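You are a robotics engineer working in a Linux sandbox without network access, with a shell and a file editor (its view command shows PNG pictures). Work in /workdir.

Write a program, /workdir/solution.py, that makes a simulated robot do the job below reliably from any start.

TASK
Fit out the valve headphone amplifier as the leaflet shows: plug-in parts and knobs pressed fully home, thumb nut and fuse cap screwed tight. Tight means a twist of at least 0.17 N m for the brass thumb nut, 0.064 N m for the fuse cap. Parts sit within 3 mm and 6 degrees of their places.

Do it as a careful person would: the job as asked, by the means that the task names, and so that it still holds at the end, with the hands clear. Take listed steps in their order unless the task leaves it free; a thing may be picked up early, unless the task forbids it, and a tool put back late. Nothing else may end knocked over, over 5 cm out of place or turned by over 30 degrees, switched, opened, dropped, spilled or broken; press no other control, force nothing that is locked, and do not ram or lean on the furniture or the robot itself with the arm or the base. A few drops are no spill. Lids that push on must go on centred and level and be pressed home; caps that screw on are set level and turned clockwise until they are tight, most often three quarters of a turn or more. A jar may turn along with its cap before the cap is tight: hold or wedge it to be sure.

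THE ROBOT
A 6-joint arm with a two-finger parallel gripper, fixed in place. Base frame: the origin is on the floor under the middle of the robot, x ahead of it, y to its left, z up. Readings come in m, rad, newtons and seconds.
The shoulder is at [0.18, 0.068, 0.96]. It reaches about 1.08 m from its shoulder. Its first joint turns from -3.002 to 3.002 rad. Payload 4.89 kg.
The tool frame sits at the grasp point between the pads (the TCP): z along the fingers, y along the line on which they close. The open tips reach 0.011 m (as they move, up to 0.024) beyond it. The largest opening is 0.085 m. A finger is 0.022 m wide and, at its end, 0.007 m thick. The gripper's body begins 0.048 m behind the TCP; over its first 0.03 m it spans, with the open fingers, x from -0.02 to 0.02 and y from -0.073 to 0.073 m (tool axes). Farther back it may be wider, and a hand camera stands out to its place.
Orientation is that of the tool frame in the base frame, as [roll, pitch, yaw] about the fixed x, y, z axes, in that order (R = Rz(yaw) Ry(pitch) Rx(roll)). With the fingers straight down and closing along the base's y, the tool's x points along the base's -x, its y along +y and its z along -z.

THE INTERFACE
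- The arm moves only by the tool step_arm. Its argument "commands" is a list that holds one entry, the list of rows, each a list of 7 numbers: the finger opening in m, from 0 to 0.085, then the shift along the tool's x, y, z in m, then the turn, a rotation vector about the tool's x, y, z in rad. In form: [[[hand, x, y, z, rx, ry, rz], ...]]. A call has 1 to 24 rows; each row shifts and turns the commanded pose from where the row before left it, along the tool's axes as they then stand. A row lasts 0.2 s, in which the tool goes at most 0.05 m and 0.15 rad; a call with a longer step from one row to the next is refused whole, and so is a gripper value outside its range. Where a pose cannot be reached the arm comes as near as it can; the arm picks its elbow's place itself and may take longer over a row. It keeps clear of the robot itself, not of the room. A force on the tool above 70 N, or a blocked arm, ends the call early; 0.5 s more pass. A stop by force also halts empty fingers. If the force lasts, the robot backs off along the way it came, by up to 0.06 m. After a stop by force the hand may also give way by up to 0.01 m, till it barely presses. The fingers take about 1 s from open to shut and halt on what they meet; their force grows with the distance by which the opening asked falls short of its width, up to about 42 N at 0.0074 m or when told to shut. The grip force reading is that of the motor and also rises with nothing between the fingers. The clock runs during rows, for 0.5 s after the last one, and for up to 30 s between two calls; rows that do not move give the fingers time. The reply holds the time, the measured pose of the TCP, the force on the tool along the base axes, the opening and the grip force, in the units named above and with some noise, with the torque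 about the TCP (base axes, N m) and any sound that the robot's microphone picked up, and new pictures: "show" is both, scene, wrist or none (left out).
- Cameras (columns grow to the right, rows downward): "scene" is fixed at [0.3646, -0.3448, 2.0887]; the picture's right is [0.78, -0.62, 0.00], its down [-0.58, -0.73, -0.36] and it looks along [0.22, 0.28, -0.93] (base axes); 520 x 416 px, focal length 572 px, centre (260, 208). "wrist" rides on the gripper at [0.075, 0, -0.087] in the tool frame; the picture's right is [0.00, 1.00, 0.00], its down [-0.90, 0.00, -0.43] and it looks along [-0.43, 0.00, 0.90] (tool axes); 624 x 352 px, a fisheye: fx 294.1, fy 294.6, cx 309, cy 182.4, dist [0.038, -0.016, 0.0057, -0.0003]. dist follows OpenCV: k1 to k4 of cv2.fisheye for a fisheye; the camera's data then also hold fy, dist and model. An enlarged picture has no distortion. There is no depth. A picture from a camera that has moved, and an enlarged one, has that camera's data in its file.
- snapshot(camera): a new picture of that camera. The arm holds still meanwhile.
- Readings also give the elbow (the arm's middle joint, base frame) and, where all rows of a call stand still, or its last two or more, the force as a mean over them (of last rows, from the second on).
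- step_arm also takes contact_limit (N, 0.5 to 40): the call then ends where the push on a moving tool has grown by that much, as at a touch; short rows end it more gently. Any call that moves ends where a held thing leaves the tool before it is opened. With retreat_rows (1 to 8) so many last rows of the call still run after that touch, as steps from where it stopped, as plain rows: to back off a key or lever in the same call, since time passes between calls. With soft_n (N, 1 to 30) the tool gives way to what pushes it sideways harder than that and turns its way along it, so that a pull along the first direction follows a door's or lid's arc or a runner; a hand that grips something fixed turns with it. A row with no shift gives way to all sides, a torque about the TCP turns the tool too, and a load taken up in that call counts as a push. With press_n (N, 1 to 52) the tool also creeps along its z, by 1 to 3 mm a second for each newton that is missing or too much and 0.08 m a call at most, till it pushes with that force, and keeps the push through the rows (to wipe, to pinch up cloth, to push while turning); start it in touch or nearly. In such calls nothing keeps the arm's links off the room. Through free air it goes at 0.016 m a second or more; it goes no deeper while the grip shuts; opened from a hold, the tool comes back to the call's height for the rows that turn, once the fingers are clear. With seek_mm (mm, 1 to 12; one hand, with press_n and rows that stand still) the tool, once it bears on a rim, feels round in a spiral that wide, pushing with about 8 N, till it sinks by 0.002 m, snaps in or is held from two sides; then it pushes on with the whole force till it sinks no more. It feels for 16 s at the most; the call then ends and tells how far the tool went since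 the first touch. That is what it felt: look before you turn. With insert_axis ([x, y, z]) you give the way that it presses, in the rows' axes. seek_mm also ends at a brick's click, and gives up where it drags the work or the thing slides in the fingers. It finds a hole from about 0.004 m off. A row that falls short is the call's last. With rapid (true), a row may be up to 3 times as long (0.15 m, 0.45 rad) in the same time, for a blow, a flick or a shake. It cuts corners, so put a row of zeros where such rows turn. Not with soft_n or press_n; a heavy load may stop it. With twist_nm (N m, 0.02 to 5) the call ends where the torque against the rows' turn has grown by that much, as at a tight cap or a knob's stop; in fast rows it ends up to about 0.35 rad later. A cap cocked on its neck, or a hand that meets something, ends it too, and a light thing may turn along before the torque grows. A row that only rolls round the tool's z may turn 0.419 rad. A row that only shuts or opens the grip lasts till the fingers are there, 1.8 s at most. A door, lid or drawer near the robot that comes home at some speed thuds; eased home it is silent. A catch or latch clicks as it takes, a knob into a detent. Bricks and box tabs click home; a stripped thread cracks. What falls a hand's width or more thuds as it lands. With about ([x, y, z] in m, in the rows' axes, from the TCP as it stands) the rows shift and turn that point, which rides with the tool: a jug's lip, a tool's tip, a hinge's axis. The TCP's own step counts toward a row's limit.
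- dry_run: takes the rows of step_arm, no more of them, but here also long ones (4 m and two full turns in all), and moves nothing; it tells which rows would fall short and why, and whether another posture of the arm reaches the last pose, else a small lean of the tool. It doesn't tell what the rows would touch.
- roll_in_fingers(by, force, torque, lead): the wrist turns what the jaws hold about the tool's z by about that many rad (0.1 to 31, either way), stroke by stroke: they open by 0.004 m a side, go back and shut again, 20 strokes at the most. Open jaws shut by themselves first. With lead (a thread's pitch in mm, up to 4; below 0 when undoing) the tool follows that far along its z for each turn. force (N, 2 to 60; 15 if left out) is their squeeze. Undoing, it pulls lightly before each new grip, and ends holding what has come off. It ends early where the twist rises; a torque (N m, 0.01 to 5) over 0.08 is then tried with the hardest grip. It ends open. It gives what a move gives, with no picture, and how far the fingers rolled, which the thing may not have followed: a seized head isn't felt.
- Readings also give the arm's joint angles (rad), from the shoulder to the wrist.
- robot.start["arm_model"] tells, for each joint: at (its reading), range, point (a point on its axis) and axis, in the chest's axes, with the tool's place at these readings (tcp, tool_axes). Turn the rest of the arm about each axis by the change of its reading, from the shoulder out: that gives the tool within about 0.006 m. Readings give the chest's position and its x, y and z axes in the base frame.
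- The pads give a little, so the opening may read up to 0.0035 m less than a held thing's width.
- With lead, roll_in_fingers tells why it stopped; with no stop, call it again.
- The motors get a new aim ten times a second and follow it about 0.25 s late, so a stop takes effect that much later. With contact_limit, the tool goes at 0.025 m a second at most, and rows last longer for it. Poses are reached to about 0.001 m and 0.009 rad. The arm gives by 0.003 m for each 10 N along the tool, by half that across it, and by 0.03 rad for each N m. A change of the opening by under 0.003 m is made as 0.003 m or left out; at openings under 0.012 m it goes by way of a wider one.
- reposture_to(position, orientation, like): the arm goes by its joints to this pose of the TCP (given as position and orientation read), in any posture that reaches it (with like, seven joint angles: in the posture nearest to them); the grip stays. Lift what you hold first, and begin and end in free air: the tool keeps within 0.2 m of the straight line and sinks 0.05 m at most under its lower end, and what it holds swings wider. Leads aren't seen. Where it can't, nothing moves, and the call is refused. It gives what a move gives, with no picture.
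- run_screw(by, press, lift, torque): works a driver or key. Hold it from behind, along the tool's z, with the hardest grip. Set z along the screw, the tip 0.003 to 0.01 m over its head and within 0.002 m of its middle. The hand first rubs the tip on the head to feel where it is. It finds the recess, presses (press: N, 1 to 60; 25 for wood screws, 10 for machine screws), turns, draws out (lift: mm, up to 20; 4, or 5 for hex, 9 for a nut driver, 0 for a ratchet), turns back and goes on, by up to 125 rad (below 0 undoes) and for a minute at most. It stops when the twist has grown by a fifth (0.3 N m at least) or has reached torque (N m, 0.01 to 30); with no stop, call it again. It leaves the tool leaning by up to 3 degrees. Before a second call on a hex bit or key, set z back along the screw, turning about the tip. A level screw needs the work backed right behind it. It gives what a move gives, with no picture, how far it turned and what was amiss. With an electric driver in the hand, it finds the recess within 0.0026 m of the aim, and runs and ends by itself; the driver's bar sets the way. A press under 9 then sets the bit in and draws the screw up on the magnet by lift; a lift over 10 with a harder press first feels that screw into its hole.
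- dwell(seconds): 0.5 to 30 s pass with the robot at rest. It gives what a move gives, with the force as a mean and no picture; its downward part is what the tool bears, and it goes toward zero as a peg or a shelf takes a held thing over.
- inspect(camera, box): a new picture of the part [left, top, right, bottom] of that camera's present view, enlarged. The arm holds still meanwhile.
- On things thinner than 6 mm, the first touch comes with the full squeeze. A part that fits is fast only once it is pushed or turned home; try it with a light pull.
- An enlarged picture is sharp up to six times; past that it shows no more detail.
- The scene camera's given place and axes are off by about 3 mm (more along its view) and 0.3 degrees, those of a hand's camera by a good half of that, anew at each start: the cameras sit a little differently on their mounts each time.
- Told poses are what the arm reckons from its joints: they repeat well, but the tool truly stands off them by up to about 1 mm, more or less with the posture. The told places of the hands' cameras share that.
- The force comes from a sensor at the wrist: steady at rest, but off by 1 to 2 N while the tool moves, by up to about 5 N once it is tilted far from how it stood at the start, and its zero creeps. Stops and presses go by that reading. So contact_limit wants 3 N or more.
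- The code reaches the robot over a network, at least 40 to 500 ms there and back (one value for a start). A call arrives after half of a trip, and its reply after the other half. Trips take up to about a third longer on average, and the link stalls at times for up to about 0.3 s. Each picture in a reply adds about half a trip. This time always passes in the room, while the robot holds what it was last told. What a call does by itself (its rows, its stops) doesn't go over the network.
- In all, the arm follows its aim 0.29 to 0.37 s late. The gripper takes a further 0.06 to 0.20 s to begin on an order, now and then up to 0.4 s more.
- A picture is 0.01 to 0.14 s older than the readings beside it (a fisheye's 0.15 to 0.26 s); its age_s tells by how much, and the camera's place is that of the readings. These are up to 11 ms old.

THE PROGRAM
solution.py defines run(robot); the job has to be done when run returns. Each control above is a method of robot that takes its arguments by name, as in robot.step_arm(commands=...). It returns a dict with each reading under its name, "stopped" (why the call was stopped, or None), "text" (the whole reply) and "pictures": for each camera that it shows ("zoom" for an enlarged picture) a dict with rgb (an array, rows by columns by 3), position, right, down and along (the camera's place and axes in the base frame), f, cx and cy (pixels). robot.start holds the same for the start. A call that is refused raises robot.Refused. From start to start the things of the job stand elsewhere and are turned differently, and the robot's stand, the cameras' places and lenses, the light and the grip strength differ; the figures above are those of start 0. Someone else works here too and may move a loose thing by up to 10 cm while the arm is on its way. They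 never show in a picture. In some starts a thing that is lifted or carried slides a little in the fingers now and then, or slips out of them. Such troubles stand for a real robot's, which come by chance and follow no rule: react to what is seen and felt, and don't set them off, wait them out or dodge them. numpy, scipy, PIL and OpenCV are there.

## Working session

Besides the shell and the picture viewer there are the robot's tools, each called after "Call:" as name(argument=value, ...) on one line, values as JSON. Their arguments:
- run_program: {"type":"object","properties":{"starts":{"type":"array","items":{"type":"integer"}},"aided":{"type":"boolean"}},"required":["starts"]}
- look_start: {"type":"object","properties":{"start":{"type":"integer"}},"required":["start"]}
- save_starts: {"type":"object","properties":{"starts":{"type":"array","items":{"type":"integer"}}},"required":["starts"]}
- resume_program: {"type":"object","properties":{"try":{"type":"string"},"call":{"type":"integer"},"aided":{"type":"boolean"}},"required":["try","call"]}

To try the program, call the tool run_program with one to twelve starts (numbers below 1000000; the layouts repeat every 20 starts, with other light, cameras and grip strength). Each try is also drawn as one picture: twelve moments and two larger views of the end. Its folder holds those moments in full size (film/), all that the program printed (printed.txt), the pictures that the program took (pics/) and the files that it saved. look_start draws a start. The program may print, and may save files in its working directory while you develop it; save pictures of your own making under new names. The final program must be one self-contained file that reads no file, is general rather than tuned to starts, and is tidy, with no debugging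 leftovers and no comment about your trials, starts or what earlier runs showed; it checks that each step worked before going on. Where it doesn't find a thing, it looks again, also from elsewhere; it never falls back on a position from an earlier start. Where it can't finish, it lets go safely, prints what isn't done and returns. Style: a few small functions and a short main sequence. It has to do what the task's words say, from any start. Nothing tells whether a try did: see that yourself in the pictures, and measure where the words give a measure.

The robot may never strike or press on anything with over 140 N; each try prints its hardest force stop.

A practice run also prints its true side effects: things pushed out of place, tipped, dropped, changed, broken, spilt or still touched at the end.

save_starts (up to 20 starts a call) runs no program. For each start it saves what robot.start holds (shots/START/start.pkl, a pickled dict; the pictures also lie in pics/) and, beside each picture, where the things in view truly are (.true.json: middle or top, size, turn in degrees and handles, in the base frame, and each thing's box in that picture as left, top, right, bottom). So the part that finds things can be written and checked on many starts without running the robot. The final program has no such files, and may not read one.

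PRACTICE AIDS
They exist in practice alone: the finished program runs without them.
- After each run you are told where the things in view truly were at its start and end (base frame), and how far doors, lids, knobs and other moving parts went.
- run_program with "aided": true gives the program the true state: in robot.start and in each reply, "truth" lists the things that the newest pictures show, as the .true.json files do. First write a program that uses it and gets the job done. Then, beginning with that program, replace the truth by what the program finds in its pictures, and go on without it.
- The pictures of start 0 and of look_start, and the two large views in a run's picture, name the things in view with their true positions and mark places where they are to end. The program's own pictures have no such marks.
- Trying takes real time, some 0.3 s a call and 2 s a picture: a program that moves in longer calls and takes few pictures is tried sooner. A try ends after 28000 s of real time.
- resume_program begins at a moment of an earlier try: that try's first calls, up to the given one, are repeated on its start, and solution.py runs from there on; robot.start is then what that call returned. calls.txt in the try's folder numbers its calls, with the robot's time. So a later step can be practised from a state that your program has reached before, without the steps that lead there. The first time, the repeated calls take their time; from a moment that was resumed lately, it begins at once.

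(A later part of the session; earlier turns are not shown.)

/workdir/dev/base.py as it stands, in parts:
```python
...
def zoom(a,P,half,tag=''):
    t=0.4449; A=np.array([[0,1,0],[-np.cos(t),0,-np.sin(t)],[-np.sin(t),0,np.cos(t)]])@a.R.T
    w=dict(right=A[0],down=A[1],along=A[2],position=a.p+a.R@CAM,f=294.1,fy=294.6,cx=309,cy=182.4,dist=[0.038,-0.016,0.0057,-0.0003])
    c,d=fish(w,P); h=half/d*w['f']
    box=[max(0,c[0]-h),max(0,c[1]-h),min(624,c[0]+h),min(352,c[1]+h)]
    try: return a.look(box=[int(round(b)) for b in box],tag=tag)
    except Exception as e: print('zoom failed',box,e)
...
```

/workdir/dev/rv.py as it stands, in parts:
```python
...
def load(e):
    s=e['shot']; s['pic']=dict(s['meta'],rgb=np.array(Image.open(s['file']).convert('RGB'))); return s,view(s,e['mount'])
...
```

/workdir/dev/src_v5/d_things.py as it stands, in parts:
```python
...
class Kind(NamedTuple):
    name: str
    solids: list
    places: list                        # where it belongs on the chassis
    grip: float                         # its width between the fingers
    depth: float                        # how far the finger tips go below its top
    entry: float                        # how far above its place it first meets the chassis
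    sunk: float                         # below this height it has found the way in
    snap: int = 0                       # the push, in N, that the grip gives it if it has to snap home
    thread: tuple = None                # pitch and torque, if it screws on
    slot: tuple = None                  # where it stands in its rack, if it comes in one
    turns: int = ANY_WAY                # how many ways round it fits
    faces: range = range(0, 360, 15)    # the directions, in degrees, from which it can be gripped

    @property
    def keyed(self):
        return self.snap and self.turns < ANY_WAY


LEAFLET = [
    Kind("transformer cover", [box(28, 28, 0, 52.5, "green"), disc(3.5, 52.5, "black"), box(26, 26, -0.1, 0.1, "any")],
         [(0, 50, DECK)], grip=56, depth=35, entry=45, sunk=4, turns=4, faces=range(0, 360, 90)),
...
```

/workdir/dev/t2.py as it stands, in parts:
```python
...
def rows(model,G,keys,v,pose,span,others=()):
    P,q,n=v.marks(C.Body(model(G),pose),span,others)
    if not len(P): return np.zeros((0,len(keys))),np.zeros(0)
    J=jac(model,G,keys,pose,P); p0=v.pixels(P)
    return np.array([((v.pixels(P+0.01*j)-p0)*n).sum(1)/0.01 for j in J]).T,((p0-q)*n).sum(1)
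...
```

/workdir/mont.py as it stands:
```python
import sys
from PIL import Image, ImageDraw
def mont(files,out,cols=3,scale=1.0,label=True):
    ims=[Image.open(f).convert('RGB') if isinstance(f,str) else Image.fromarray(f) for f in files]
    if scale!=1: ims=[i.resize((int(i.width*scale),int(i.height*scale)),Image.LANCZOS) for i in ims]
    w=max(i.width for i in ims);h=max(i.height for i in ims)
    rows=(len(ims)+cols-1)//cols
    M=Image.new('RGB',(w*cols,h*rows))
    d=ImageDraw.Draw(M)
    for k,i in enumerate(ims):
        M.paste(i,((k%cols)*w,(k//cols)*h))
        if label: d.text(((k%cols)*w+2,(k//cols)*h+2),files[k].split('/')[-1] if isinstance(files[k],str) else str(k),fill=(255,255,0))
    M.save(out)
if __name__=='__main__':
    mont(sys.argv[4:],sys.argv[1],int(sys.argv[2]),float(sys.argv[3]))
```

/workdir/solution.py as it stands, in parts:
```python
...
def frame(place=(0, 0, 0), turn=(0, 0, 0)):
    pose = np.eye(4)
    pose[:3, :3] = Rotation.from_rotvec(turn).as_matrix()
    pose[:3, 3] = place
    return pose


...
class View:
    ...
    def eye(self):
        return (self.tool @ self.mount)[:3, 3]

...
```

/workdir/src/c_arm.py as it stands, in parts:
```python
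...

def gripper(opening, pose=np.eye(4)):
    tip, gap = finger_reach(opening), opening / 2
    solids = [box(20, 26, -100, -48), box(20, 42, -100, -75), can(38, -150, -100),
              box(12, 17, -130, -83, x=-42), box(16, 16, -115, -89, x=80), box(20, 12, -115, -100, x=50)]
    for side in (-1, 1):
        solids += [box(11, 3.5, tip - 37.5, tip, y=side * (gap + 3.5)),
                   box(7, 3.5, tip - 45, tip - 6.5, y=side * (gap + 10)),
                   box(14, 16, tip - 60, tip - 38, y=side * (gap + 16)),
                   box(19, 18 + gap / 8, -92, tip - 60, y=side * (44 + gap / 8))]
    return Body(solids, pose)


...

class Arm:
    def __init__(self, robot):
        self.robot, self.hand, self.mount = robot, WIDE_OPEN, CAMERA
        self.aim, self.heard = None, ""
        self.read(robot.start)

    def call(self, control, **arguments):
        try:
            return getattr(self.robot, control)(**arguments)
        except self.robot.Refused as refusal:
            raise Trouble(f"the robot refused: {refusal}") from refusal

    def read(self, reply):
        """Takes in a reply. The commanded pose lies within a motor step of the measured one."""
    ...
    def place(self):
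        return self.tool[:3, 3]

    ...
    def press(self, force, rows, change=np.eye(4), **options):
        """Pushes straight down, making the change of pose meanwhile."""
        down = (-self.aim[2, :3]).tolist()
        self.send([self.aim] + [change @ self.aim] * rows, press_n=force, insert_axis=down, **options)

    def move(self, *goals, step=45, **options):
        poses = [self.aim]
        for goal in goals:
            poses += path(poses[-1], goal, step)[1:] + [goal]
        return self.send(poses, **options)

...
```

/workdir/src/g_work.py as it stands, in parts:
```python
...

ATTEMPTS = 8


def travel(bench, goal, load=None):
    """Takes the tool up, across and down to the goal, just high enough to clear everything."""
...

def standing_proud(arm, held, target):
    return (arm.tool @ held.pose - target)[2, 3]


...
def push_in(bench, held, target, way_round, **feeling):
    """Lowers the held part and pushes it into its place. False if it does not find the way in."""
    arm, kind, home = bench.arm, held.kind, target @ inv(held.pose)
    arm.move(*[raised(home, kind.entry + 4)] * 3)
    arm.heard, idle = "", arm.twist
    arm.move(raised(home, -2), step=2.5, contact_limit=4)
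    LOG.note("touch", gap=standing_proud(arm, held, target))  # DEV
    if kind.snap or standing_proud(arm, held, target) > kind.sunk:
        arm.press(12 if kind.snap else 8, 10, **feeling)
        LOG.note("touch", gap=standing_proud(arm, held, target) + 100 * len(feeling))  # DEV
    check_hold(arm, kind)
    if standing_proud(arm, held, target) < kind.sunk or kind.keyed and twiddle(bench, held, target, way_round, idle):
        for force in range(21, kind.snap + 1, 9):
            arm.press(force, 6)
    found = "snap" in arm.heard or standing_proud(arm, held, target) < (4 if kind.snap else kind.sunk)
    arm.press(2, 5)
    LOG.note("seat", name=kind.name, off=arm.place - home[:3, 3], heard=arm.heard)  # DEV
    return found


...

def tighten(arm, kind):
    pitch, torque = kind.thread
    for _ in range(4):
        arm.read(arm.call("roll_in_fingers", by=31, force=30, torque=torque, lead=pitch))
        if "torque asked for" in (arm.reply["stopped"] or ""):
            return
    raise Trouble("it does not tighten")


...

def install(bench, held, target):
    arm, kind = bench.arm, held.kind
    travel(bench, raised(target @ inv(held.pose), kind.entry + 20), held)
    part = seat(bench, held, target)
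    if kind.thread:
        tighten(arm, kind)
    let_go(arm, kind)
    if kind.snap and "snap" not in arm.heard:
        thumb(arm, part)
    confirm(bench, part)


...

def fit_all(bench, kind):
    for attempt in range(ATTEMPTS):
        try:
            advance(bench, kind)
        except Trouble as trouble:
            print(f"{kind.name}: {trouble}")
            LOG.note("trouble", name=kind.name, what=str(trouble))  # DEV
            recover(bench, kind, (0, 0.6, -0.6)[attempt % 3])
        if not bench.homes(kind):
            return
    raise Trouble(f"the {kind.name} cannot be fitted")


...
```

```bash
cd /workdir/dev; python3 - <<'E'
import pickle,glob,collections
S=collections.defaultdict(collections.Counter); rows=[]
for f in sorted(glob.glob('../runs/019_*/log.pkl')+glob.glob('../runs/02[23]_*/log.pkl')):
    last=None; row=[]
    for n,kw,r in pickle.load(open(f,'rb')):
        if n=='note':
            if kw=='plan': last=r['name']
            continue
        if 'snap' in str(r.get('heard','')): S[last][kw.get('press_n')]+=1
        if last=='jack adapter' and kw.get('press_n',0)>11: row.append('%d:%.1f/%.0f%s'%(kw['press_n'],1000*r['position'][2],r['wrist_force'][2],'*'*('snap' in str(r.get('heard','')))))
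    if row: rows.append(f[8:20]+' '+' '.join(row))
for k,v in S.items(): print(k,dict(v))
print('\n'.join(rows))
E
```

```text
capacitor {21: 62}
small valve {21: 62}
large valve {21: 28, 30: 32}
knob {36: 57, 12: 3}
jack adapter {21: 11, 30: 19}
019_start130 12:862.8/12 21:852.5/10* 30:846.2/26 39:846.2/38
019_start131 12:864.8/11 21:862.0/20 30:848.0/23* 39:846.4/40
019_start132 12:864.7/11 21:854.0/14* 30:851.2/26 39:846.6/40
019_start135 12:862.7/13 21:852.9/10* 30:846.5/26 39:846.5/38
019_start136 12:864.0/11 21:862.1/20 30:846.5/22* 39:845.5/38
019_start137 12:865.6/12 21:863.1/20 30:849.5/23* 39:845.4/40
019_start138 12:862.5/11 21:851.8/11* 30:846.4/30 39:846.4/40
019_start139 12:862.9/12 21:857.8/12 30:846.1/25* 39:846.1/38
022_start170 12:863.9/12 21:855.6/12 30:849.3/26* 39:845.9/40
022_start171 12:862.3/12 21:857.2/13 30:846.1/25* 39:846.1/38
022_start172 12:864.5/12 21:853.8/13* 30:851.0/27 39:847.9/39
022_start173 12:863.8/10 21:860.1/19 30:845.2/22* 39:845.2/40
022_start174 12:863.1/11 21:854.5/10 30:846.3/25* 39:846.3/38
022_start175 12:862.8/11 21:851.9/10* 30:848.9/27 39:846.1/39
022_start176 12:862.7/12 21:854.0/13 30:848.6/26* 39:846.3/38
022_start177 12:863.2/12 21:857.2/11 30:846.2/24* 39:846.1/39
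022_start178 12:863.3/11 21:854.4/11 30:846.0/26* 39:845.9/41
022_start179 12:863.6/11 21:855.2/10 30:846.6/24* 39:846.6/39
023_start143 12:863.2/11 21:852.5/18* 30:847.4/26 39:846.6/39
023_start160 12:863.4/10 21:856.9/11 30:846.7/27* 39:846.7/40
023_start161 12:863.3/11 21:852.4/12* 30:846.5/26 39:846.5/39
023_start162 12:863.7/12 21:858.5/12 30:847.8/22* 39:845.4/1
023_start163 12:863.1/11 21:852.6/16* 30:848.5/26 39:846.5/38
023_start164 12:863.6/12 21:861.0/19 30:846.5/24* 39:846.4/39
023_start165 12:863.0/11 21:852.6/15* 30:846.6/28 39:846.6/39
023_start166 12:862.4/11 21:852.2/12* 30:846.1/29 39:846.0/40
023_start167 12:864.7/10 21:858.0/14 30:849.3/26* 39:847.1/39
023_start168 12:865.0/12 21:864.8/20 30:850.8/11* 39:845.4/39
023_start169 12:863.2/10 21:859.1/14 30:848.3/23* 39:846.5/40
023_start45/ 12:863.1/12 21:859.9/18 30:846.4/27* 39:846.4/40
```

```bash
cd /workdir; python3 - <<'E'
def sub(f,a,b):
    s=open('src/'+f).read(); assert s.count(a)==1,(f,a,s.count(a)); open('src/'+f,'w').write(s.replace(a,b))
sub('g_work.py','''            arm.press(force, 6)
''','''            arm.press(min(force, FIRM) if "snap" in arm.heard else force, 6)
''')
sub('g_work.py','''ATTEMPTS = 8
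''','''ATTEMPTS = 8
FIRM = 30       # N, enough to bed a part that has snapped in
MATCH = 0.55    # the share of its outline that a picture has to show of a part
''')
s=open('src/g_work.py').read(); print(s.count('< 0.55')); open('src/g_work.py','w').write(s.replace('< 0.55','< MATCH'))
sub('d_things.py','''    snap: int = 0                       # the push, in N, that the grip gives it if it has to snap home''','''    snap: int = 0                       # the most push, in N, that the grip gives it if it has to snap home''')
sub('g_work.py','''def tighten(arm, kind):
''','''def tighten(arm, kind):
    """Screws the held part down till the wrist feels its torque."""
''')
sub('g_work.py','''def install(bench, held, target):
''','''def install(bench, held, target):
    """Carries the held part to its place, makes it fast there and checks the result."""
''')
sub('g_work.py','''def fit_all(bench, kind):
''','''def fit_all(bench, kind):
    """Fills every place for this kind of part, looking round again after each step that did not work."""
''')
sub('g_work.py','''def standing_proud(arm, held, target):
''','''def standing_proud(arm, held, target):
    """How far the held part stands above its place."""
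''')
sub('d_things.py','''LEAFLET = [
''','''# the parts, in the order of the leaflet's steps
LEAFLET = [
''')
sub('c_arm.py','''class Arm:
''','''class Arm:
    """The robot, driven by poses of its tool in the base frame."""

''')
sub('c_arm.py','''    def move(self, *goals, step=45, **options):
''','''    def move(self, *goals, step=45, **options):
        """Goes straight from goal to goal, coming to rest at each. False if it was stopped."""
''')
sub('c_arm.py','''def gripper(opening, pose=np.eye(4)):
''','''def gripper(opening, pose=np.eye(4)):
    """The hand with its camera and fingers."""
''')
E
dev/final.sh; sed -n 1,20p solution.py; cp solution.py dev/final_a.py
```

```text
3
1166 solution.py
"""Fits out the valve headphone amplifier. Lengths are in mm, angles in rad.

Every thing is described once, as a few boxes, cans and balls. That description serves to find
it in the hand camera's pictures, to measure its pose and to keep the hand clear of it.
"""
from collections import namedtuple
from functools import cached_property
from itertools import product
from typing import NamedTuple

import cv2
import numpy as np
from numpy.linalg import inv, norm
from scipy.optimize import least_squares
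from scipy.spatial.transform import Rotation

UP = np.array([0.0, 0.0, 1.0])
TABLE = 740.0
```

Call:
run_program(starts=[200,201,202,203,204,205,206,207,208,209])

```text
start 200: the program ran to its end; ended at 886 s after 299 calls; force stops 0; side effects: none; picture: runs/024_start200/film.png
truly, at the start (base frame, m): amplifier chassis middle [0.818, -0.032, 0.797], turned -87.0 degrees; valve screen middle [0.718, 0.281, 0.778], turned 59.0 degrees; valve screen middle [0.661, -0.158, 0.778], turned 156.0 degrees; transformer cover middle [0.643, 0.281, 0.766], turned -150.0 degrees; fuse middle [0.695, 0.19, 0.778], turned -90.0 degrees; large valve middle [0.87, 0.19, 0.815], turned -90.0 degrees; small valve middle [0.81, 0.19, 0.796], turned -90.0 degrees; capacitor middle [0.752, 0.19, 0.791], turned -90.0 degrees; control knob middle [0.647, -0.097, 0.749], turned -131.0 degrees; large valve middle [0.87, -0.24, 0.815], turned -90.0 degrees; small valve middle [0.81, -0.24, 0.796], turned -90.0 degrees; capacitor middle [0.752, -0.24, 0.791], turned -90.0 degrees; control knob middle [0.65, 0.016, 0.749], turned -97.0 degrees; brass thumb nut middle [0.602, -0.244, 0.747], turned -62.0 degrees; fuse cap middle [0.643, 0.072, 0.752], turned -7.0 degrees; jack adapter middle [0.695, -0.24, 0.77], turned -90.0 degrees
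truly, at the end (base frame, m): amplifier chassis middle [0.818, -0.032, 0.797], turned -87.0 degrees; valve screen middle [0.815, -0.14, 0.828], turned 2.0 degrees; valve screen middle [0.805, 0.076, 0.828], turned 144.0 degrees; transformer cover middle [0.868, -0.03, 0.816], turned -177.0 degrees; large valve middle [0.869, 0.07, 0.846], turned -87.0 degrees; small valve middle [0.805, 0.076, 0.828], turned -177.0 degrees; capacitor middle [0.819, -0.084, 0.822], turned -87.0 degrees; control knob middle [0.759, -0.097, 0.803], turned -143.0 degrees; large valve middle [0.878, -0.129, 0.846], turned -87.0 degrees; small valve middle [0.815, -0.14, 0.828], turned -177.0 degrees; capacitor middle [0.814, 0.02, 0.822], turned -87.0 degrees; control knob middle [0.753, 0.027, 0.803], turned -80.0 degrees; brass thumb nut middle [0.868, -0.03, 0.85], turned -46.0 degrees; fuse cap middle [0.804, -0.033, 0.816], turned 40.0 degrees; jack adapter middle [0.755, -0.035, 0.818], turned -72.0 degrees; amplifier leaflet middle [1.038, -0.015, 0.873], turned -90.0 degrees

start 201: the program ran to its end; ended at 812 s after 307 calls; force stops 0; side effects: none; picture: runs/024_start201/film.png
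truly, at the start (base frame, m): amplifier chassis middle [0.783, -0.126, 0.797], turned 91.0 degrees; valve screen middle [0.599, -0.069, 0.778], turned -122.0 degrees; valve screen middle [0.606, -0.002, 0.778], turned -58.0 degrees; transformer cover middle [0.635, -0.146, 0.766], turned 77.0 degrees; fuse middle [0.645, 0.09, 0.778], turned -90.0 degrees; large valve middle [0.82, 0.09, 0.815], turned -90.0 degrees; small valve middle [0.76, 0.09, 0.796], turned -90.0 degrees; capacitor middle [0.702, 0.09, 0.791], turned -90.0 degrees; control knob middle [0.539, -0.403, 0.749], turned 108.0 degrees; large valve middle [0.82, -0.34, 0.815], turned -90.0 degrees; small valve middle [0.76, -0.34, 0.796], turned -90.0 degrees; capacitor middle [0.702, -0.34, 0.791], turned -90.0 degrees; control knob middle [0.549, -0.183, 0.749], turned -32.0 degrees; brass thumb nut middle [0.661, -0.061, 0.747], turned 113.0 degrees; fuse cap middle [0.659, -0.279, 0.752], turned -70.0 degrees; jack adapter middle [0.645, -0.34, 0.77], turned -90.0 degrees
truly, at the end (base frame, m): amplifier chassis middle [0.783, -0.126, 0.797], turned 91.0 degrees; valve screen middle [0.792, -0.234, 0.828], turned -121.0 degrees; valve screen middle [0.79, -0.018, 0.828], turned -102.0 degrees; transformer cover middle [0.733, -0.127, 0.816], turned 91.0 degrees; large valve middle [0.729, -0.227, 0.846], turned -89.0 degrees; small valve middle [0.792, -0.234, 0.828], turned -179.0 degrees; capacitor middle [0.784, -0.074, 0.822], turned -89.0 degrees; control knob middle [0.844, -0.063, 0.803], turned 139.0 degrees; large valve middle [0.727, -0.027, 0.846], turned -89.0 degrees; small valve middle [0.79, -0.018, 0.828], turned -179.0 degrees; capacitor middle [0.786, -0.178, 0.822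], turned -89.0 degrees; control knob middle [0.846, -0.187, 0.803], turned 1.0 degrees; brass thumb nut middle [0.733, -0.127, 0.85], turned 101.0 degrees; fuse cap middle [0.797, -0.126, 0.816], turned 45.0 degrees; jack adapter middle [0.847, -0.125, 0.818], turned -59.0 degrees; amplifier leaflet middle [0.995, -0.144, 0.873], turned -90.0 degrees

start 202: the program ran to its end; ended at 795 s after 305 calls; force stops 0; side effects: none; picture: runs/024_start202/film.png
truly, at the start (base frame, m): amplifier chassis middle [0.813, -0.128, 0.797], turned -96.0 degrees; valve screen middle [0.657, 0.113, 0.778], turned -142.0 degrees; valve screen middle [0.656, -0.105, 0.778], turned -31.0 degrees; transformer cover middle [0.844, 0.188, 0.766], turned 19.0 degrees; large valve middle [0.87, 0.09, 0.815], turned -90.0 degrees; small valve middle [0.81, 0.09, 0.796], turned -90.0 degrees; capacitor middle [0.752, 0.09, 0.791], turned -90.0 degrees; control knob middle [0.619, -0.191, 0.749], turned 40.0 degrees; large valve middle [0.87, -0.34, 0.815], turned -90.0 degrees; small valve middle [0.81, -0.34, 0.796], turned -90.0 degrees; capacitor middle [0.752, -0.34, 0.791], turned -90.0 degrees; control knob middle [0.697, -0.398, 0.749], turned 158.0 degrees; brass thumb nut middle [0.615, 0.008, 0.747], turned -55.0 degrees; fuse cap middle [0.677, -0.183, 0.752], turned 113.0 degrees; jack adapter middle [0.695, -0.34, 0.77], turned -90.0 degrees
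truly, at the end (base frame, m): amplifier chassis middle [0.813, -0.128, 0.797], turned -96.0 degrees; valve screen middle [0.795, -0.234, 0.828], turned -178.0 degrees; valve screen middle [0.817, -0.02, 0.828], turned -52.0 degrees; transformer cover middle [0.863, -0.133, 0.816], turned -96.0 degrees; large valve middle [0.878, -0.034, 0.846], turned -96.0 degrees; small valve middle [0.816, -0.019, 0.828], turned 174.0 degrees; capacitor middle [0.806, -0.179, 0.822], turned -96.0 degrees; control knob middle [0.758, -0.06, 0.803], turned 63.0 degrees; large valve middle [0.858, -0.233, 0.846], turned -96.0 degrees; small valve middle [0.794, -0.234, 0.828], turned 174.0 degrees; capacitor middle [0.817, -0.076, 0.822], turned -96.0 degrees; control knob middle [0.745, -0.183, 0.803], turned -149.0 degrees; brass thumb nut middle [0.863, -0.133, 0.85], turned -70.0 degrees; fuse cap middle [0.799, -0.126, 0.816], turned 145.0 degrees; jack adapter middle [0.75, -0.121, 0.818], turned -66.0 degrees; amplifier leaflet middle [1.04, -0.091, 0.873], turned -90.0 degrees

start 203: the program ran to its end; ended at 883 s after 306 calls; force stops 0; side effects: none; picture: runs/024_start203/film.png
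truly, at the start (base frame, m): amplifier chassis middle [0.491, -0.603, 0.797], turned -133.0 degrees; valve screen middle [0.476, -0.42, 0.778], turned -117.0 degrees; valve screen middle [0.35, -0.395, 0.778], turned -108.0 degrees; transformer cover middle [0.545, -0.25, 0.766], turned 128.0 degrees; large valve middle [0.679, -0.481, 0.815], turned -135.0 degrees; small valve middle [0.636, -0.438, 0.796], turned -135.0 degrees; capacitor middle [0.595, -0.397, 0.791], turned -135.0 degrees; control knob middle [0.711, -0.388, 0.749], turned 180.0 degrees; large valve middle [0.375, -0.785, 0.815], turned -135.0 degrees; small valve middle [0.332, -0.742, 0.796], turned -135.0 degrees; capacitor middle [0.291, -0.701, 0.791], turned -135.0 degrees; control knob middle [0.327, -0.534, 0.749], turned 132.0 degrees; brass thumb nut middle [0.404, -0.435, 0.747], turned -7.0 degrees; fuse cap middle [0.171, -0.605, 0.752], turned -74.0 degrees; jack adapter middle [0.251, -0.661, 0.77], turned -135.0 degrees; pillar middle [0.117, -0.788, 0.83], turned -135.0 degrees
truly, at the end (base frame, m): amplifier chassis middle [0.491, -0.603, 0.797], turned -133.0 degrees; valve screen middle [0.412, -0.676, 0.828], turned -160.0 degrees; valve screen middle [0.559, -0.519, 0.828], turned -118.0 degrees; transformer cover middle [0.528, -0.637, 0.816], turned 137.0 degrees; large valve middle [0.6, -0.568, 0.846], turned -133.0 degrees; small valve middle [0.559, -0.519, 0.828], turned 137.0 degrees; capacitor middle [0.454, -0.64, 0.822], turned -133.0 degrees; control knob middle [0.404, -0.606, 0.803], turned 106.0 degrees; large valve middle [0.463, -0.714, 0.846], turned -133.0 degrees; small valve middle [0.412, -0.677, 0.828], turned 137.0 degrees; capacitor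 middle [0.525, -0.564, 0.822], turned -133.0 degrees; control knob middle [0.489, -0.516, 0.803], turned 163.0 degrees; brass thumb nut middle [0.528, -0.638, 0.85], turned -33.0 degrees; fuse cap middle [0.481, -0.594, 0.816], turned -22.0 degrees; jack adapter middle [0.445, -0.56, 0.818], turned -103.0 degrees; amplifier leaflet middle [0.641, -0.769, 0.873], turned -135.0 degrees

start 204: the program ran to its end; ended at 825 s after 306 calls; force stops 0; side effects: none; picture: runs/024_start204/film.png
truly, at the start (base frame, m): amplifier chassis middle [0.766, -0.008, 0.797], turned -88.0 degrees; valve screen middle [0.782, 0.333, 0.778], turned -170.0 degrees; valve screen middle [0.619, -0.128, 0.778], turned -108.0 degrees; transformer cover middle [0.607, 0.07, 0.766], turned -109.0 degrees; fuse middle [0.645, 0.24, 0.778], turned -90.0 degrees; large valve middle [0.82, 0.24, 0.815], turned -90.0 degrees; small valve middle [0.76, 0.24, 0.796], turned -90.0 degrees; capacitor middle [0.702, 0.24, 0.791], turned -90.0 degrees; control knob middle [0.584, -0.069, 0.749], turned -128.0 degrees; large valve middle [0.82, -0.19, 0.815], turned -90.0 degrees; small valve middle [0.76, -0.19, 0.796], turned -90.0 degrees; capacitor middle [0.702, -0.19, 0.791], turned -90.0 degrees; control knob middle [0.631, 0.181, 0.749], turned 148.0 degrees; brass thumb nut middle [0.553, -0.127, 0.747], turned 38.0 degrees; fuse cap middle [0.801, -0.284, 0.752], turned 160.0 degrees; jack adapter middle [0.645, -0.19, 0.77], turned -90.0 degrees
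truly, at the end (base frame, m): amplifier chassis middle [0.766, -0.008, 0.797], turned -88.0 degrees; valve screen middle [0.762, -0.116, 0.828], turned 72.0 degrees; valve screen middle [0.754, 0.099, 0.828], turned -106.0 degrees; transformer cover middle [0.816, -0.006, 0.816], turned -88.0 degrees; small valve middle [0.754, 0.1, 0.828], turned -178.0 degrees; capacitor middle [0.762, 0.044, 0.822], turned -88.0 degrees; control knob middle [0.702, 0.052, 0.803], turned -111.0 degrees; large valve middle [0.817, 0.094, 0.846], turned -88.0 degrees; small valve middle [0.762, -0.116, 0.828], turned -178.0 degrees; capacitor middle [0.766, -0.06, 0.822], turned -88.0 degrees; control knob middle [0.706, -0.072, 0.803], turned 45.0 degrees; brass thumb nut middle [0.816, -0.006, 0.85], turned 18.0 degrees; fuse cap middle [0.752, -0.008, 0.816], turned -131.0 degrees; jack adapter middle [0.702, -0.01, 0.818], turned -74.0 degrees; amplifier leaflet middle [0.976, 0.048, 0.873], turned -89.0 degrees; fir tree middle [0.695, -0.305, 0.772], turned -90.0 degrees

start 205: the program ran to its end; ended at 823 s after 306 calls; force stops 0; side effects: none; picture: runs/024_start205/film.png
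truly, at the start (base frame, m): amplifier chassis middle [0.754, 0.021, 0.797], turned 4.0 degrees; valve screen middle [0.806, 0.335, 0.778], turned -177.0 degrees; valve screen middle [0.638, 0.287, 0.778], turned 154.0 degrees; transformer cover middle [0.616, 0.201, 0.766], turned 164.0 degrees; fuse middle [0.695, 0.24, 0.778], turned -90.0 degrees; large valve middle [0.87, 0.24, 0.815], turned -90.0 degrees; small valve middle [0.81, 0.24, 0.796], turned -90.0 degrees; capacitor middle [0.752, 0.24, 0.791], turned -90.0 degrees; control knob middle [0.823, -0.247, 0.749], turned -49.0 degrees; large valve middle [0.87, -0.19, 0.815], turned -90.0 degrees; small valve middle [0.81, -0.19, 0.796], turned -90.0 degrees; capacitor middle [0.752, -0.19, 0.791], turned -90.0 degrees; control knob middle [0.571, 0.097, 0.749], turned 151.0 degrees; brass thumb nut middle [0.693, -0.11, 0.747], turned -70.0 degrees; fuse cap middle [0.807, -0.114, 0.752], turned 170.0 degrees; jack adapter middle [0.695, -0.19, 0.77], turned -90.0 degrees
truly, at the end (base frame, m): amplifier chassis middle [0.754, 0.021, 0.797], turned 4.0 degrees; valve screen middle [0.861, 0.019, 0.828], turned 126.0 degrees; valve screen middle [0.646, 0.006, 0.828], turned 143.0 degrees; transformer cover middle [0.751, 0.071, 0.816], turned 4.0 degrees; large valve middle [0.85, 0.082, 0.846], turned -176.0 degrees; small valve middle [0.862, 0.019, 0.828], turned -86.0 degrees; capacitor middle [0.806, 0.022, 0.822], turned -176.0 degrees; control knob middle [0.696, -0.045, 0.803], turned -15.0 degrees; large valve middle [0.65, 0.069, 0.846], turned -86.0 degrees; small valve middle [0.646, 0.006, 0.828], turned -86.0 degrees; capacitor middle [0.702, 0.015, 0.822], turned 4.0 degrees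; control knob middle [0.819, -0.037, 0.803], turned -161.0 degrees; brass thumb nut middle [0.75, 0.07, 0.85], turned -7.0 degrees; fuse cap middle [0.754, 0.007, 0.816], turned 166.0 degrees; jack adapter middle [0.758, -0.043, 0.818], turned -116.0 degrees; amplifier leaflet middle [1.025, 0.047, 0.873], turned -88.0 degrees

start 206: the program ran to its end; ended at 927 s after 326 calls; force stops 0; side effects: none; picture: runs/024_start206/film.png
truly, at the start (base frame, m): amplifier chassis middle [0.764, -0.103, 0.797], turned -90.0 degrees; valve screen middle [0.897, 0.202, 0.778], turned 118.0 degrees; valve screen middle [0.83, 0.09, 0.778], turned -9.0 degrees; transformer cover middle [0.602, -0.061, 0.766], turned 90.0 degrees; fuse middle [0.645, 0.14, 0.778], turned -90.0 degrees; large valve middle [0.82, 0.14, 0.815], turned -90.0 degrees; small valve middle [0.76, 0.14, 0.796], turned -90.0 degrees; capacitor middle [0.702, 0.14, 0.791], turned -90.0 degrees; control knob middle [0.749, -0.381, 0.749], turned -16.0 degrees; large valve middle [0.82, -0.29, 0.815], turned -90.0 degrees; small valve middle [0.76, -0.29, 0.796], turned -90.0 degrees; capacitor middle [0.702, -0.29, 0.791], turned -90.0 degrees; control knob middle [0.547, -0.282, 0.749], turned 72.0 degrees; brass thumb nut middle [0.553, 0.072, 0.747], turned 1.0 degrees; fuse cap middle [0.842, -0.403, 0.752], turned -8.0 degrees; jack adapter middle [0.645, -0.29, 0.77], turned -90.0 degrees
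truly, at the end (base frame, m): amplifier chassis middle [0.764, -0.103, 0.797], turned -90.0 degrees; valve screen middle [0.757, -0.211, 0.828], turned 29.0 degrees; valve screen middle [0.756, 0.005, 0.828], turned 21.0 degrees; transformer cover middle [0.815, -0.103, 0.816], turned 90.0 degrees; large valve middle [0.819, -0.003, 0.846], turned -90.0 degrees; small valve middle [0.756, 0.005, 0.828], turned -180.0 degrees; capacitor middle [0.762, -0.155, 0.822], turned -90.0 degrees; control knob middle [0.703, -0.165, 0.803], turned 119.0 degrees; large valve middle [0.82, -0.203, 0.846], turned -90.0 degrees; small valve middle [0.757, -0.211, 0.828], turned -180.0 degrees; capacitor middle [0.762, -0.051, 0.822], turned -90.0 degrees; control knob middle [0.702, -0.041, 0.803], turned 117.0 degrees; brass thumb nut middle [0.814, -0.103, 0.85], turned -22.0 degrees; fuse cap middle [0.75, -0.103, 0.816], turned 103.0 degrees; jack adapter middle [0.7, -0.103, 0.818], turned -60.0 degrees; amplifier leaflet middle [0.975, -0.161, 0.873], turned -88.0 degrees

start 207: the program ran to its end; ended at 956 s after 345 calls; force stops 0; side effects: none; picture: runs/024_start207/film.png
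truly, at the start (base frame, m): amplifier chassis middle [0.473, -0.697, 0.797], turned 40.0 degrees; valve screen middle [0.283, -0.53, 0.778], turned -154.0 degrees; valve screen middle [0.434, -0.42, 0.778], turned 140.0 degrees; transformer cover middle [0.322, -0.614, 0.766], turned 64.0 degrees; fuse middle [0.52, -0.463, 0.778], turned -135.0 degrees; large valve middle [0.643, -0.587, 0.815], turned -135.0 degrees; small valve middle [0.601, -0.544, 0.796], turned -135.0 degrees; capacitor middle [0.56, -0.503, 0.791], turned -135.0 degrees; control knob middle [0.393, -0.564, 0.749], turned 34.0 degrees; large valve middle [0.339, -0.891, 0.815], turned -135.0 degrees; small valve middle [0.297, -0.849, 0.796], turned -135.0 degrees; capacitor middle [0.256, -0.808, 0.791], turned -135.0 degrees; control knob middle [0.275, -0.703, 0.749], turned 125.0 degrees; brass thumb nut middle [0.582, -0.391, 0.747], turned 10.0 degrees; fuse cap middle [0.18, -0.71, 0.752], turned -45.0 degrees; jack adapter middle [0.216, -0.767, 0.77], turned -135.0 degrees
truly, at the end (base frame, m): amplifier chassis middle [0.473, -0.697, 0.797], turned 40.0 degrees; valve screen middle [0.562, -0.634, 0.828], turned 171.0 degrees; valve screen middle [0.395, -0.771, 0.828], turned 90.0 degrees; transformer cover middle [0.441, -0.659, 0.816], turned 40.0 degrees; large valve middle [0.361, -0.718, 0.846], turned -140.0 degrees; small valve middle [0.395, -0.772, 0.828], turned 130.0 degrees; capacitor middle [0.434, -0.731, 0.822], turned -140.0 degrees; control knob middle [0.465, -0.784, 0.803], turned 43.0 degrees; large valve middle [0.515, -0.59, 0.846], turned -140.0 degrees; small valve middle [0.561, -0.634, 0.828], turned -50.0 degrees; capacitor middle [0.514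, -0.665, 0.822], turned -140.0 degrees; control knob middle [0.56, -0.705, 0.803], turned 90.0 degrees; brass thumb nut middle [0.441, -0.658, 0.85], turned 11.0 degrees; fuse cap middle [0.482, -0.707, 0.816], turned -14.0 degrees; jack adapter middle [0.514, -0.746, 0.818], turned -110.0 degrees; amplifier leaflet middle [0.611, -0.858, 0.873], turned -135.0 degrees

start 208: the program ran to its end; ended at 868 s after 305 calls; force stops 0; side effects: none; picture: runs/024_start208/film.png
truly, at the start (base frame, m): amplifier chassis middle [0.489, -0.499, 0.797], turned -143.0 degrees; valve screen middle [0.451, -0.234, 0.778], turned -109.0 degrees; valve screen middle [0.572, -0.177, 0.778], turned -94.0 degrees; transformer cover middle [0.73, -0.337, 0.766], turned -116.0 degrees; large valve middle [0.679, -0.41, 0.815], turned -135.0 degrees; small valve middle [0.636, -0.368, 0.796], turned -135.0 degrees; capacitor middle [0.595, -0.327, 0.791], turned -135.0 degrees; control knob middle [0.285, -0.711, 0.749], turned -159.0 degrees; large valve middle [0.375, -0.714, 0.815], turned -135.0 degrees; small valve middle [0.332, -0.672, 0.796], turned -135.0 degrees; capacitor middle [0.291, -0.631, 0.791], turned -135.0 degrees; control knob middle [0.253, -0.475, 0.749], turned -92.0 degrees; brass thumb nut middle [0.233, -0.532, 0.747], turned -122.0 degrees; fuse cap middle [0.365, -0.645, 0.752], turned -10.0 degrees; jack adapter middle [0.251, -0.59, 0.77], turned -135.0 degrees; fir tree middle [0.156, -0.658, 0.772], turned -135.0 degrees
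truly, at the end (base frame, m): amplifier chassis middle [0.489, -0.499, 0.797], turned -143.0 degrees; valve screen middle [0.571, -0.428, 0.828], turned -162.0 degrees; valve screen middle [0.398, -0.556, 0.828], turned -163.0 degrees; transformer cover middle [0.519, -0.54, 0.816], turned 127.0 degrees; large valve middle [0.602, -0.484, 0.846], turned -143.0 degrees; small valve middle [0.571, -0.428, 0.828], turned -53.0 degrees; capacitor middle [0.446, -0.528, 0.822], turned -143.0 degrees; control knob middle [0.402, -0.486, 0.803], turned -93.0 degrees; large valve middle [0.441, -0.603, 0.846], turned -143.0 degrees; small valve middle [0.398, -0.557, 0.828], turned 127.0 degrees; capacitor middle [0.53, -0.466, 0.822], turned -143.0 degrees; control knob middle [0.502, -0.412, 0.803], turned -40.0 degrees; brass thumb nut middle [0.519, -0.539, 0.85], turned -123.0 degrees; fuse cap middle [0.481, -0.488, 0.816], turned 78.0 degrees; jack adapter middle [0.451, -0.448, 0.818], turned -99.0 degrees; amplifier leaflet middle [0.638, -0.668, 0.873], turned -135.0 degrees

start 209: the program ran to its end; ended at 925 s after 312 calls; force stops 0; side effects: none; picture: runs/024_start209/film.png
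truly, at the start (base frame, m): amplifier chassis middle [0.523, 0.426, 0.797], turned -42.0 degrees; valve screen middle [0.386, 0.363, 0.778], turned -142.0 degrees; valve screen middle [0.416, 0.26, 0.778], turned -80.0 degrees; transformer cover middle [0.19, 0.499, 0.766], turned -133.0 degrees; fuse middle [0.286, 0.484, 0.778], turned -45.0 degrees; large valve middle [0.41, 0.608, 0.815], turned -45.0 degrees; small valve middle [0.368, 0.566, 0.796], turned -45.0 degrees; capacitor middle [0.327, 0.525, 0.791], turned -45.0 degrees; control knob middle [0.679, 0.187, 0.749], turned -125.0 degrees; large valve middle [0.714, 0.304, 0.815], turned -45.0 degrees; small valve middle [0.672, 0.262, 0.796], turned -45.0 degrees; capacitor middle [0.631, 0.221, 0.791], turned -45.0 degrees; control knob middle [0.519, 0.178, 0.749], turned 7.0 degrees; brass thumb nut middle [0.245, 0.402, 0.747], turned 25.0 degrees; fuse cap middle [0.307, 0.424, 0.752], turned 27.0 degrees; peg tier middle [0.095, 0.598, 0.756], turned -45.0 degrees
truly, at the end (base frame, m): amplifier chassis middle [0.523, 0.425, 0.797], turned -42.0 degrees; valve screen middle [0.597, 0.346, 0.828], turned 176.0 degrees; valve screen middle [0.437, 0.492, 0.828], turned -92.0 degrees; transformer cover middle [0.557, 0.462, 0.816], turned 138.0 degrees; large valve middle [0.633, 0.399, 0.846], turned -42.0 degrees; small valve middle [0.437, 0.492, 0.828], turned -132.0 degrees; capacitor middle [0.56, 0.389, 0.822], turned -42.0 degrees; control knob middle [0.527, 0.338, 0.803], turned -63.0 degrees; large valve middle [0.486, 0.533, 0.846], turned -42.0 degrees; small valve middle [0.597, 0.347, 0.828], turned -132.0 degrees; capacitor middle [0.483, 0.459, 0.822], turned -42.0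 degrees; control knob middle [0.435, 0.421, 0.803], turned 55.0 degrees; brass thumb nut middle [0.556, 0.462, 0.85], turned 11.0 degrees; fuse cap middle [0.513, 0.415, 0.816], turned 110.0 degrees; jack adapter middle [0.48, 0.378, 0.818], turned -12.0 degrees; amplifier leaflet middle [0.681, 0.575, 0.873], turned -45.0 degrees
```

```bash
cd /workdir; python3 - <<'E'
import glob
from mont import mont
f=sorted(glob.glob('runs/024_start204/pics/*zoom.png')); g=sorted(glob.glob('runs/024_start207/pics/*zoom.png')); print(len(f),len(g))
mont(f[-20:-8]+f[-1:],'/tmp/m.png',5,0.42)
mont(g[9:],'/tmp/a.png',12,0.2)
E
cut -d' ' -f2- runs/024_start207/calls.txt | awk '{printf "%s ", substr($3,1,1)}' | fold -w 200
```

```text
69 71
s i s i s i s i s i s i s i s i s s i s i s s s s s s i i s s s s s i s i s s s s s s i i s s s r r r s s i s i s s s s s s i i s s s s s i s i s s s s s s i i s s s r s s i s i s s s s s s i i s s s 
s s s s s i s i s s s s s s i i s s s s s s s s i s i s s s s s s i i s s s s s s s s i s i s s s s s s i i s s s s s s s s i s i s s s s s s i i s s s s s s i s i s s s s s s i i s s s s s s i s i s 
s s s s s i i s s s s s s s s s s s s s s s s s s s s s s s s s s s s s s s s s s s s s s i i s s s s s s s s i s i s s s s s s i i s s s s s s s s i s i s s s s s s i i s s s s s s s s s s s s s i s 
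i s s s s s s s i i s s s s s s s s s s s s s i s i s s s s s s i i s s s s s s s s s i s 
```

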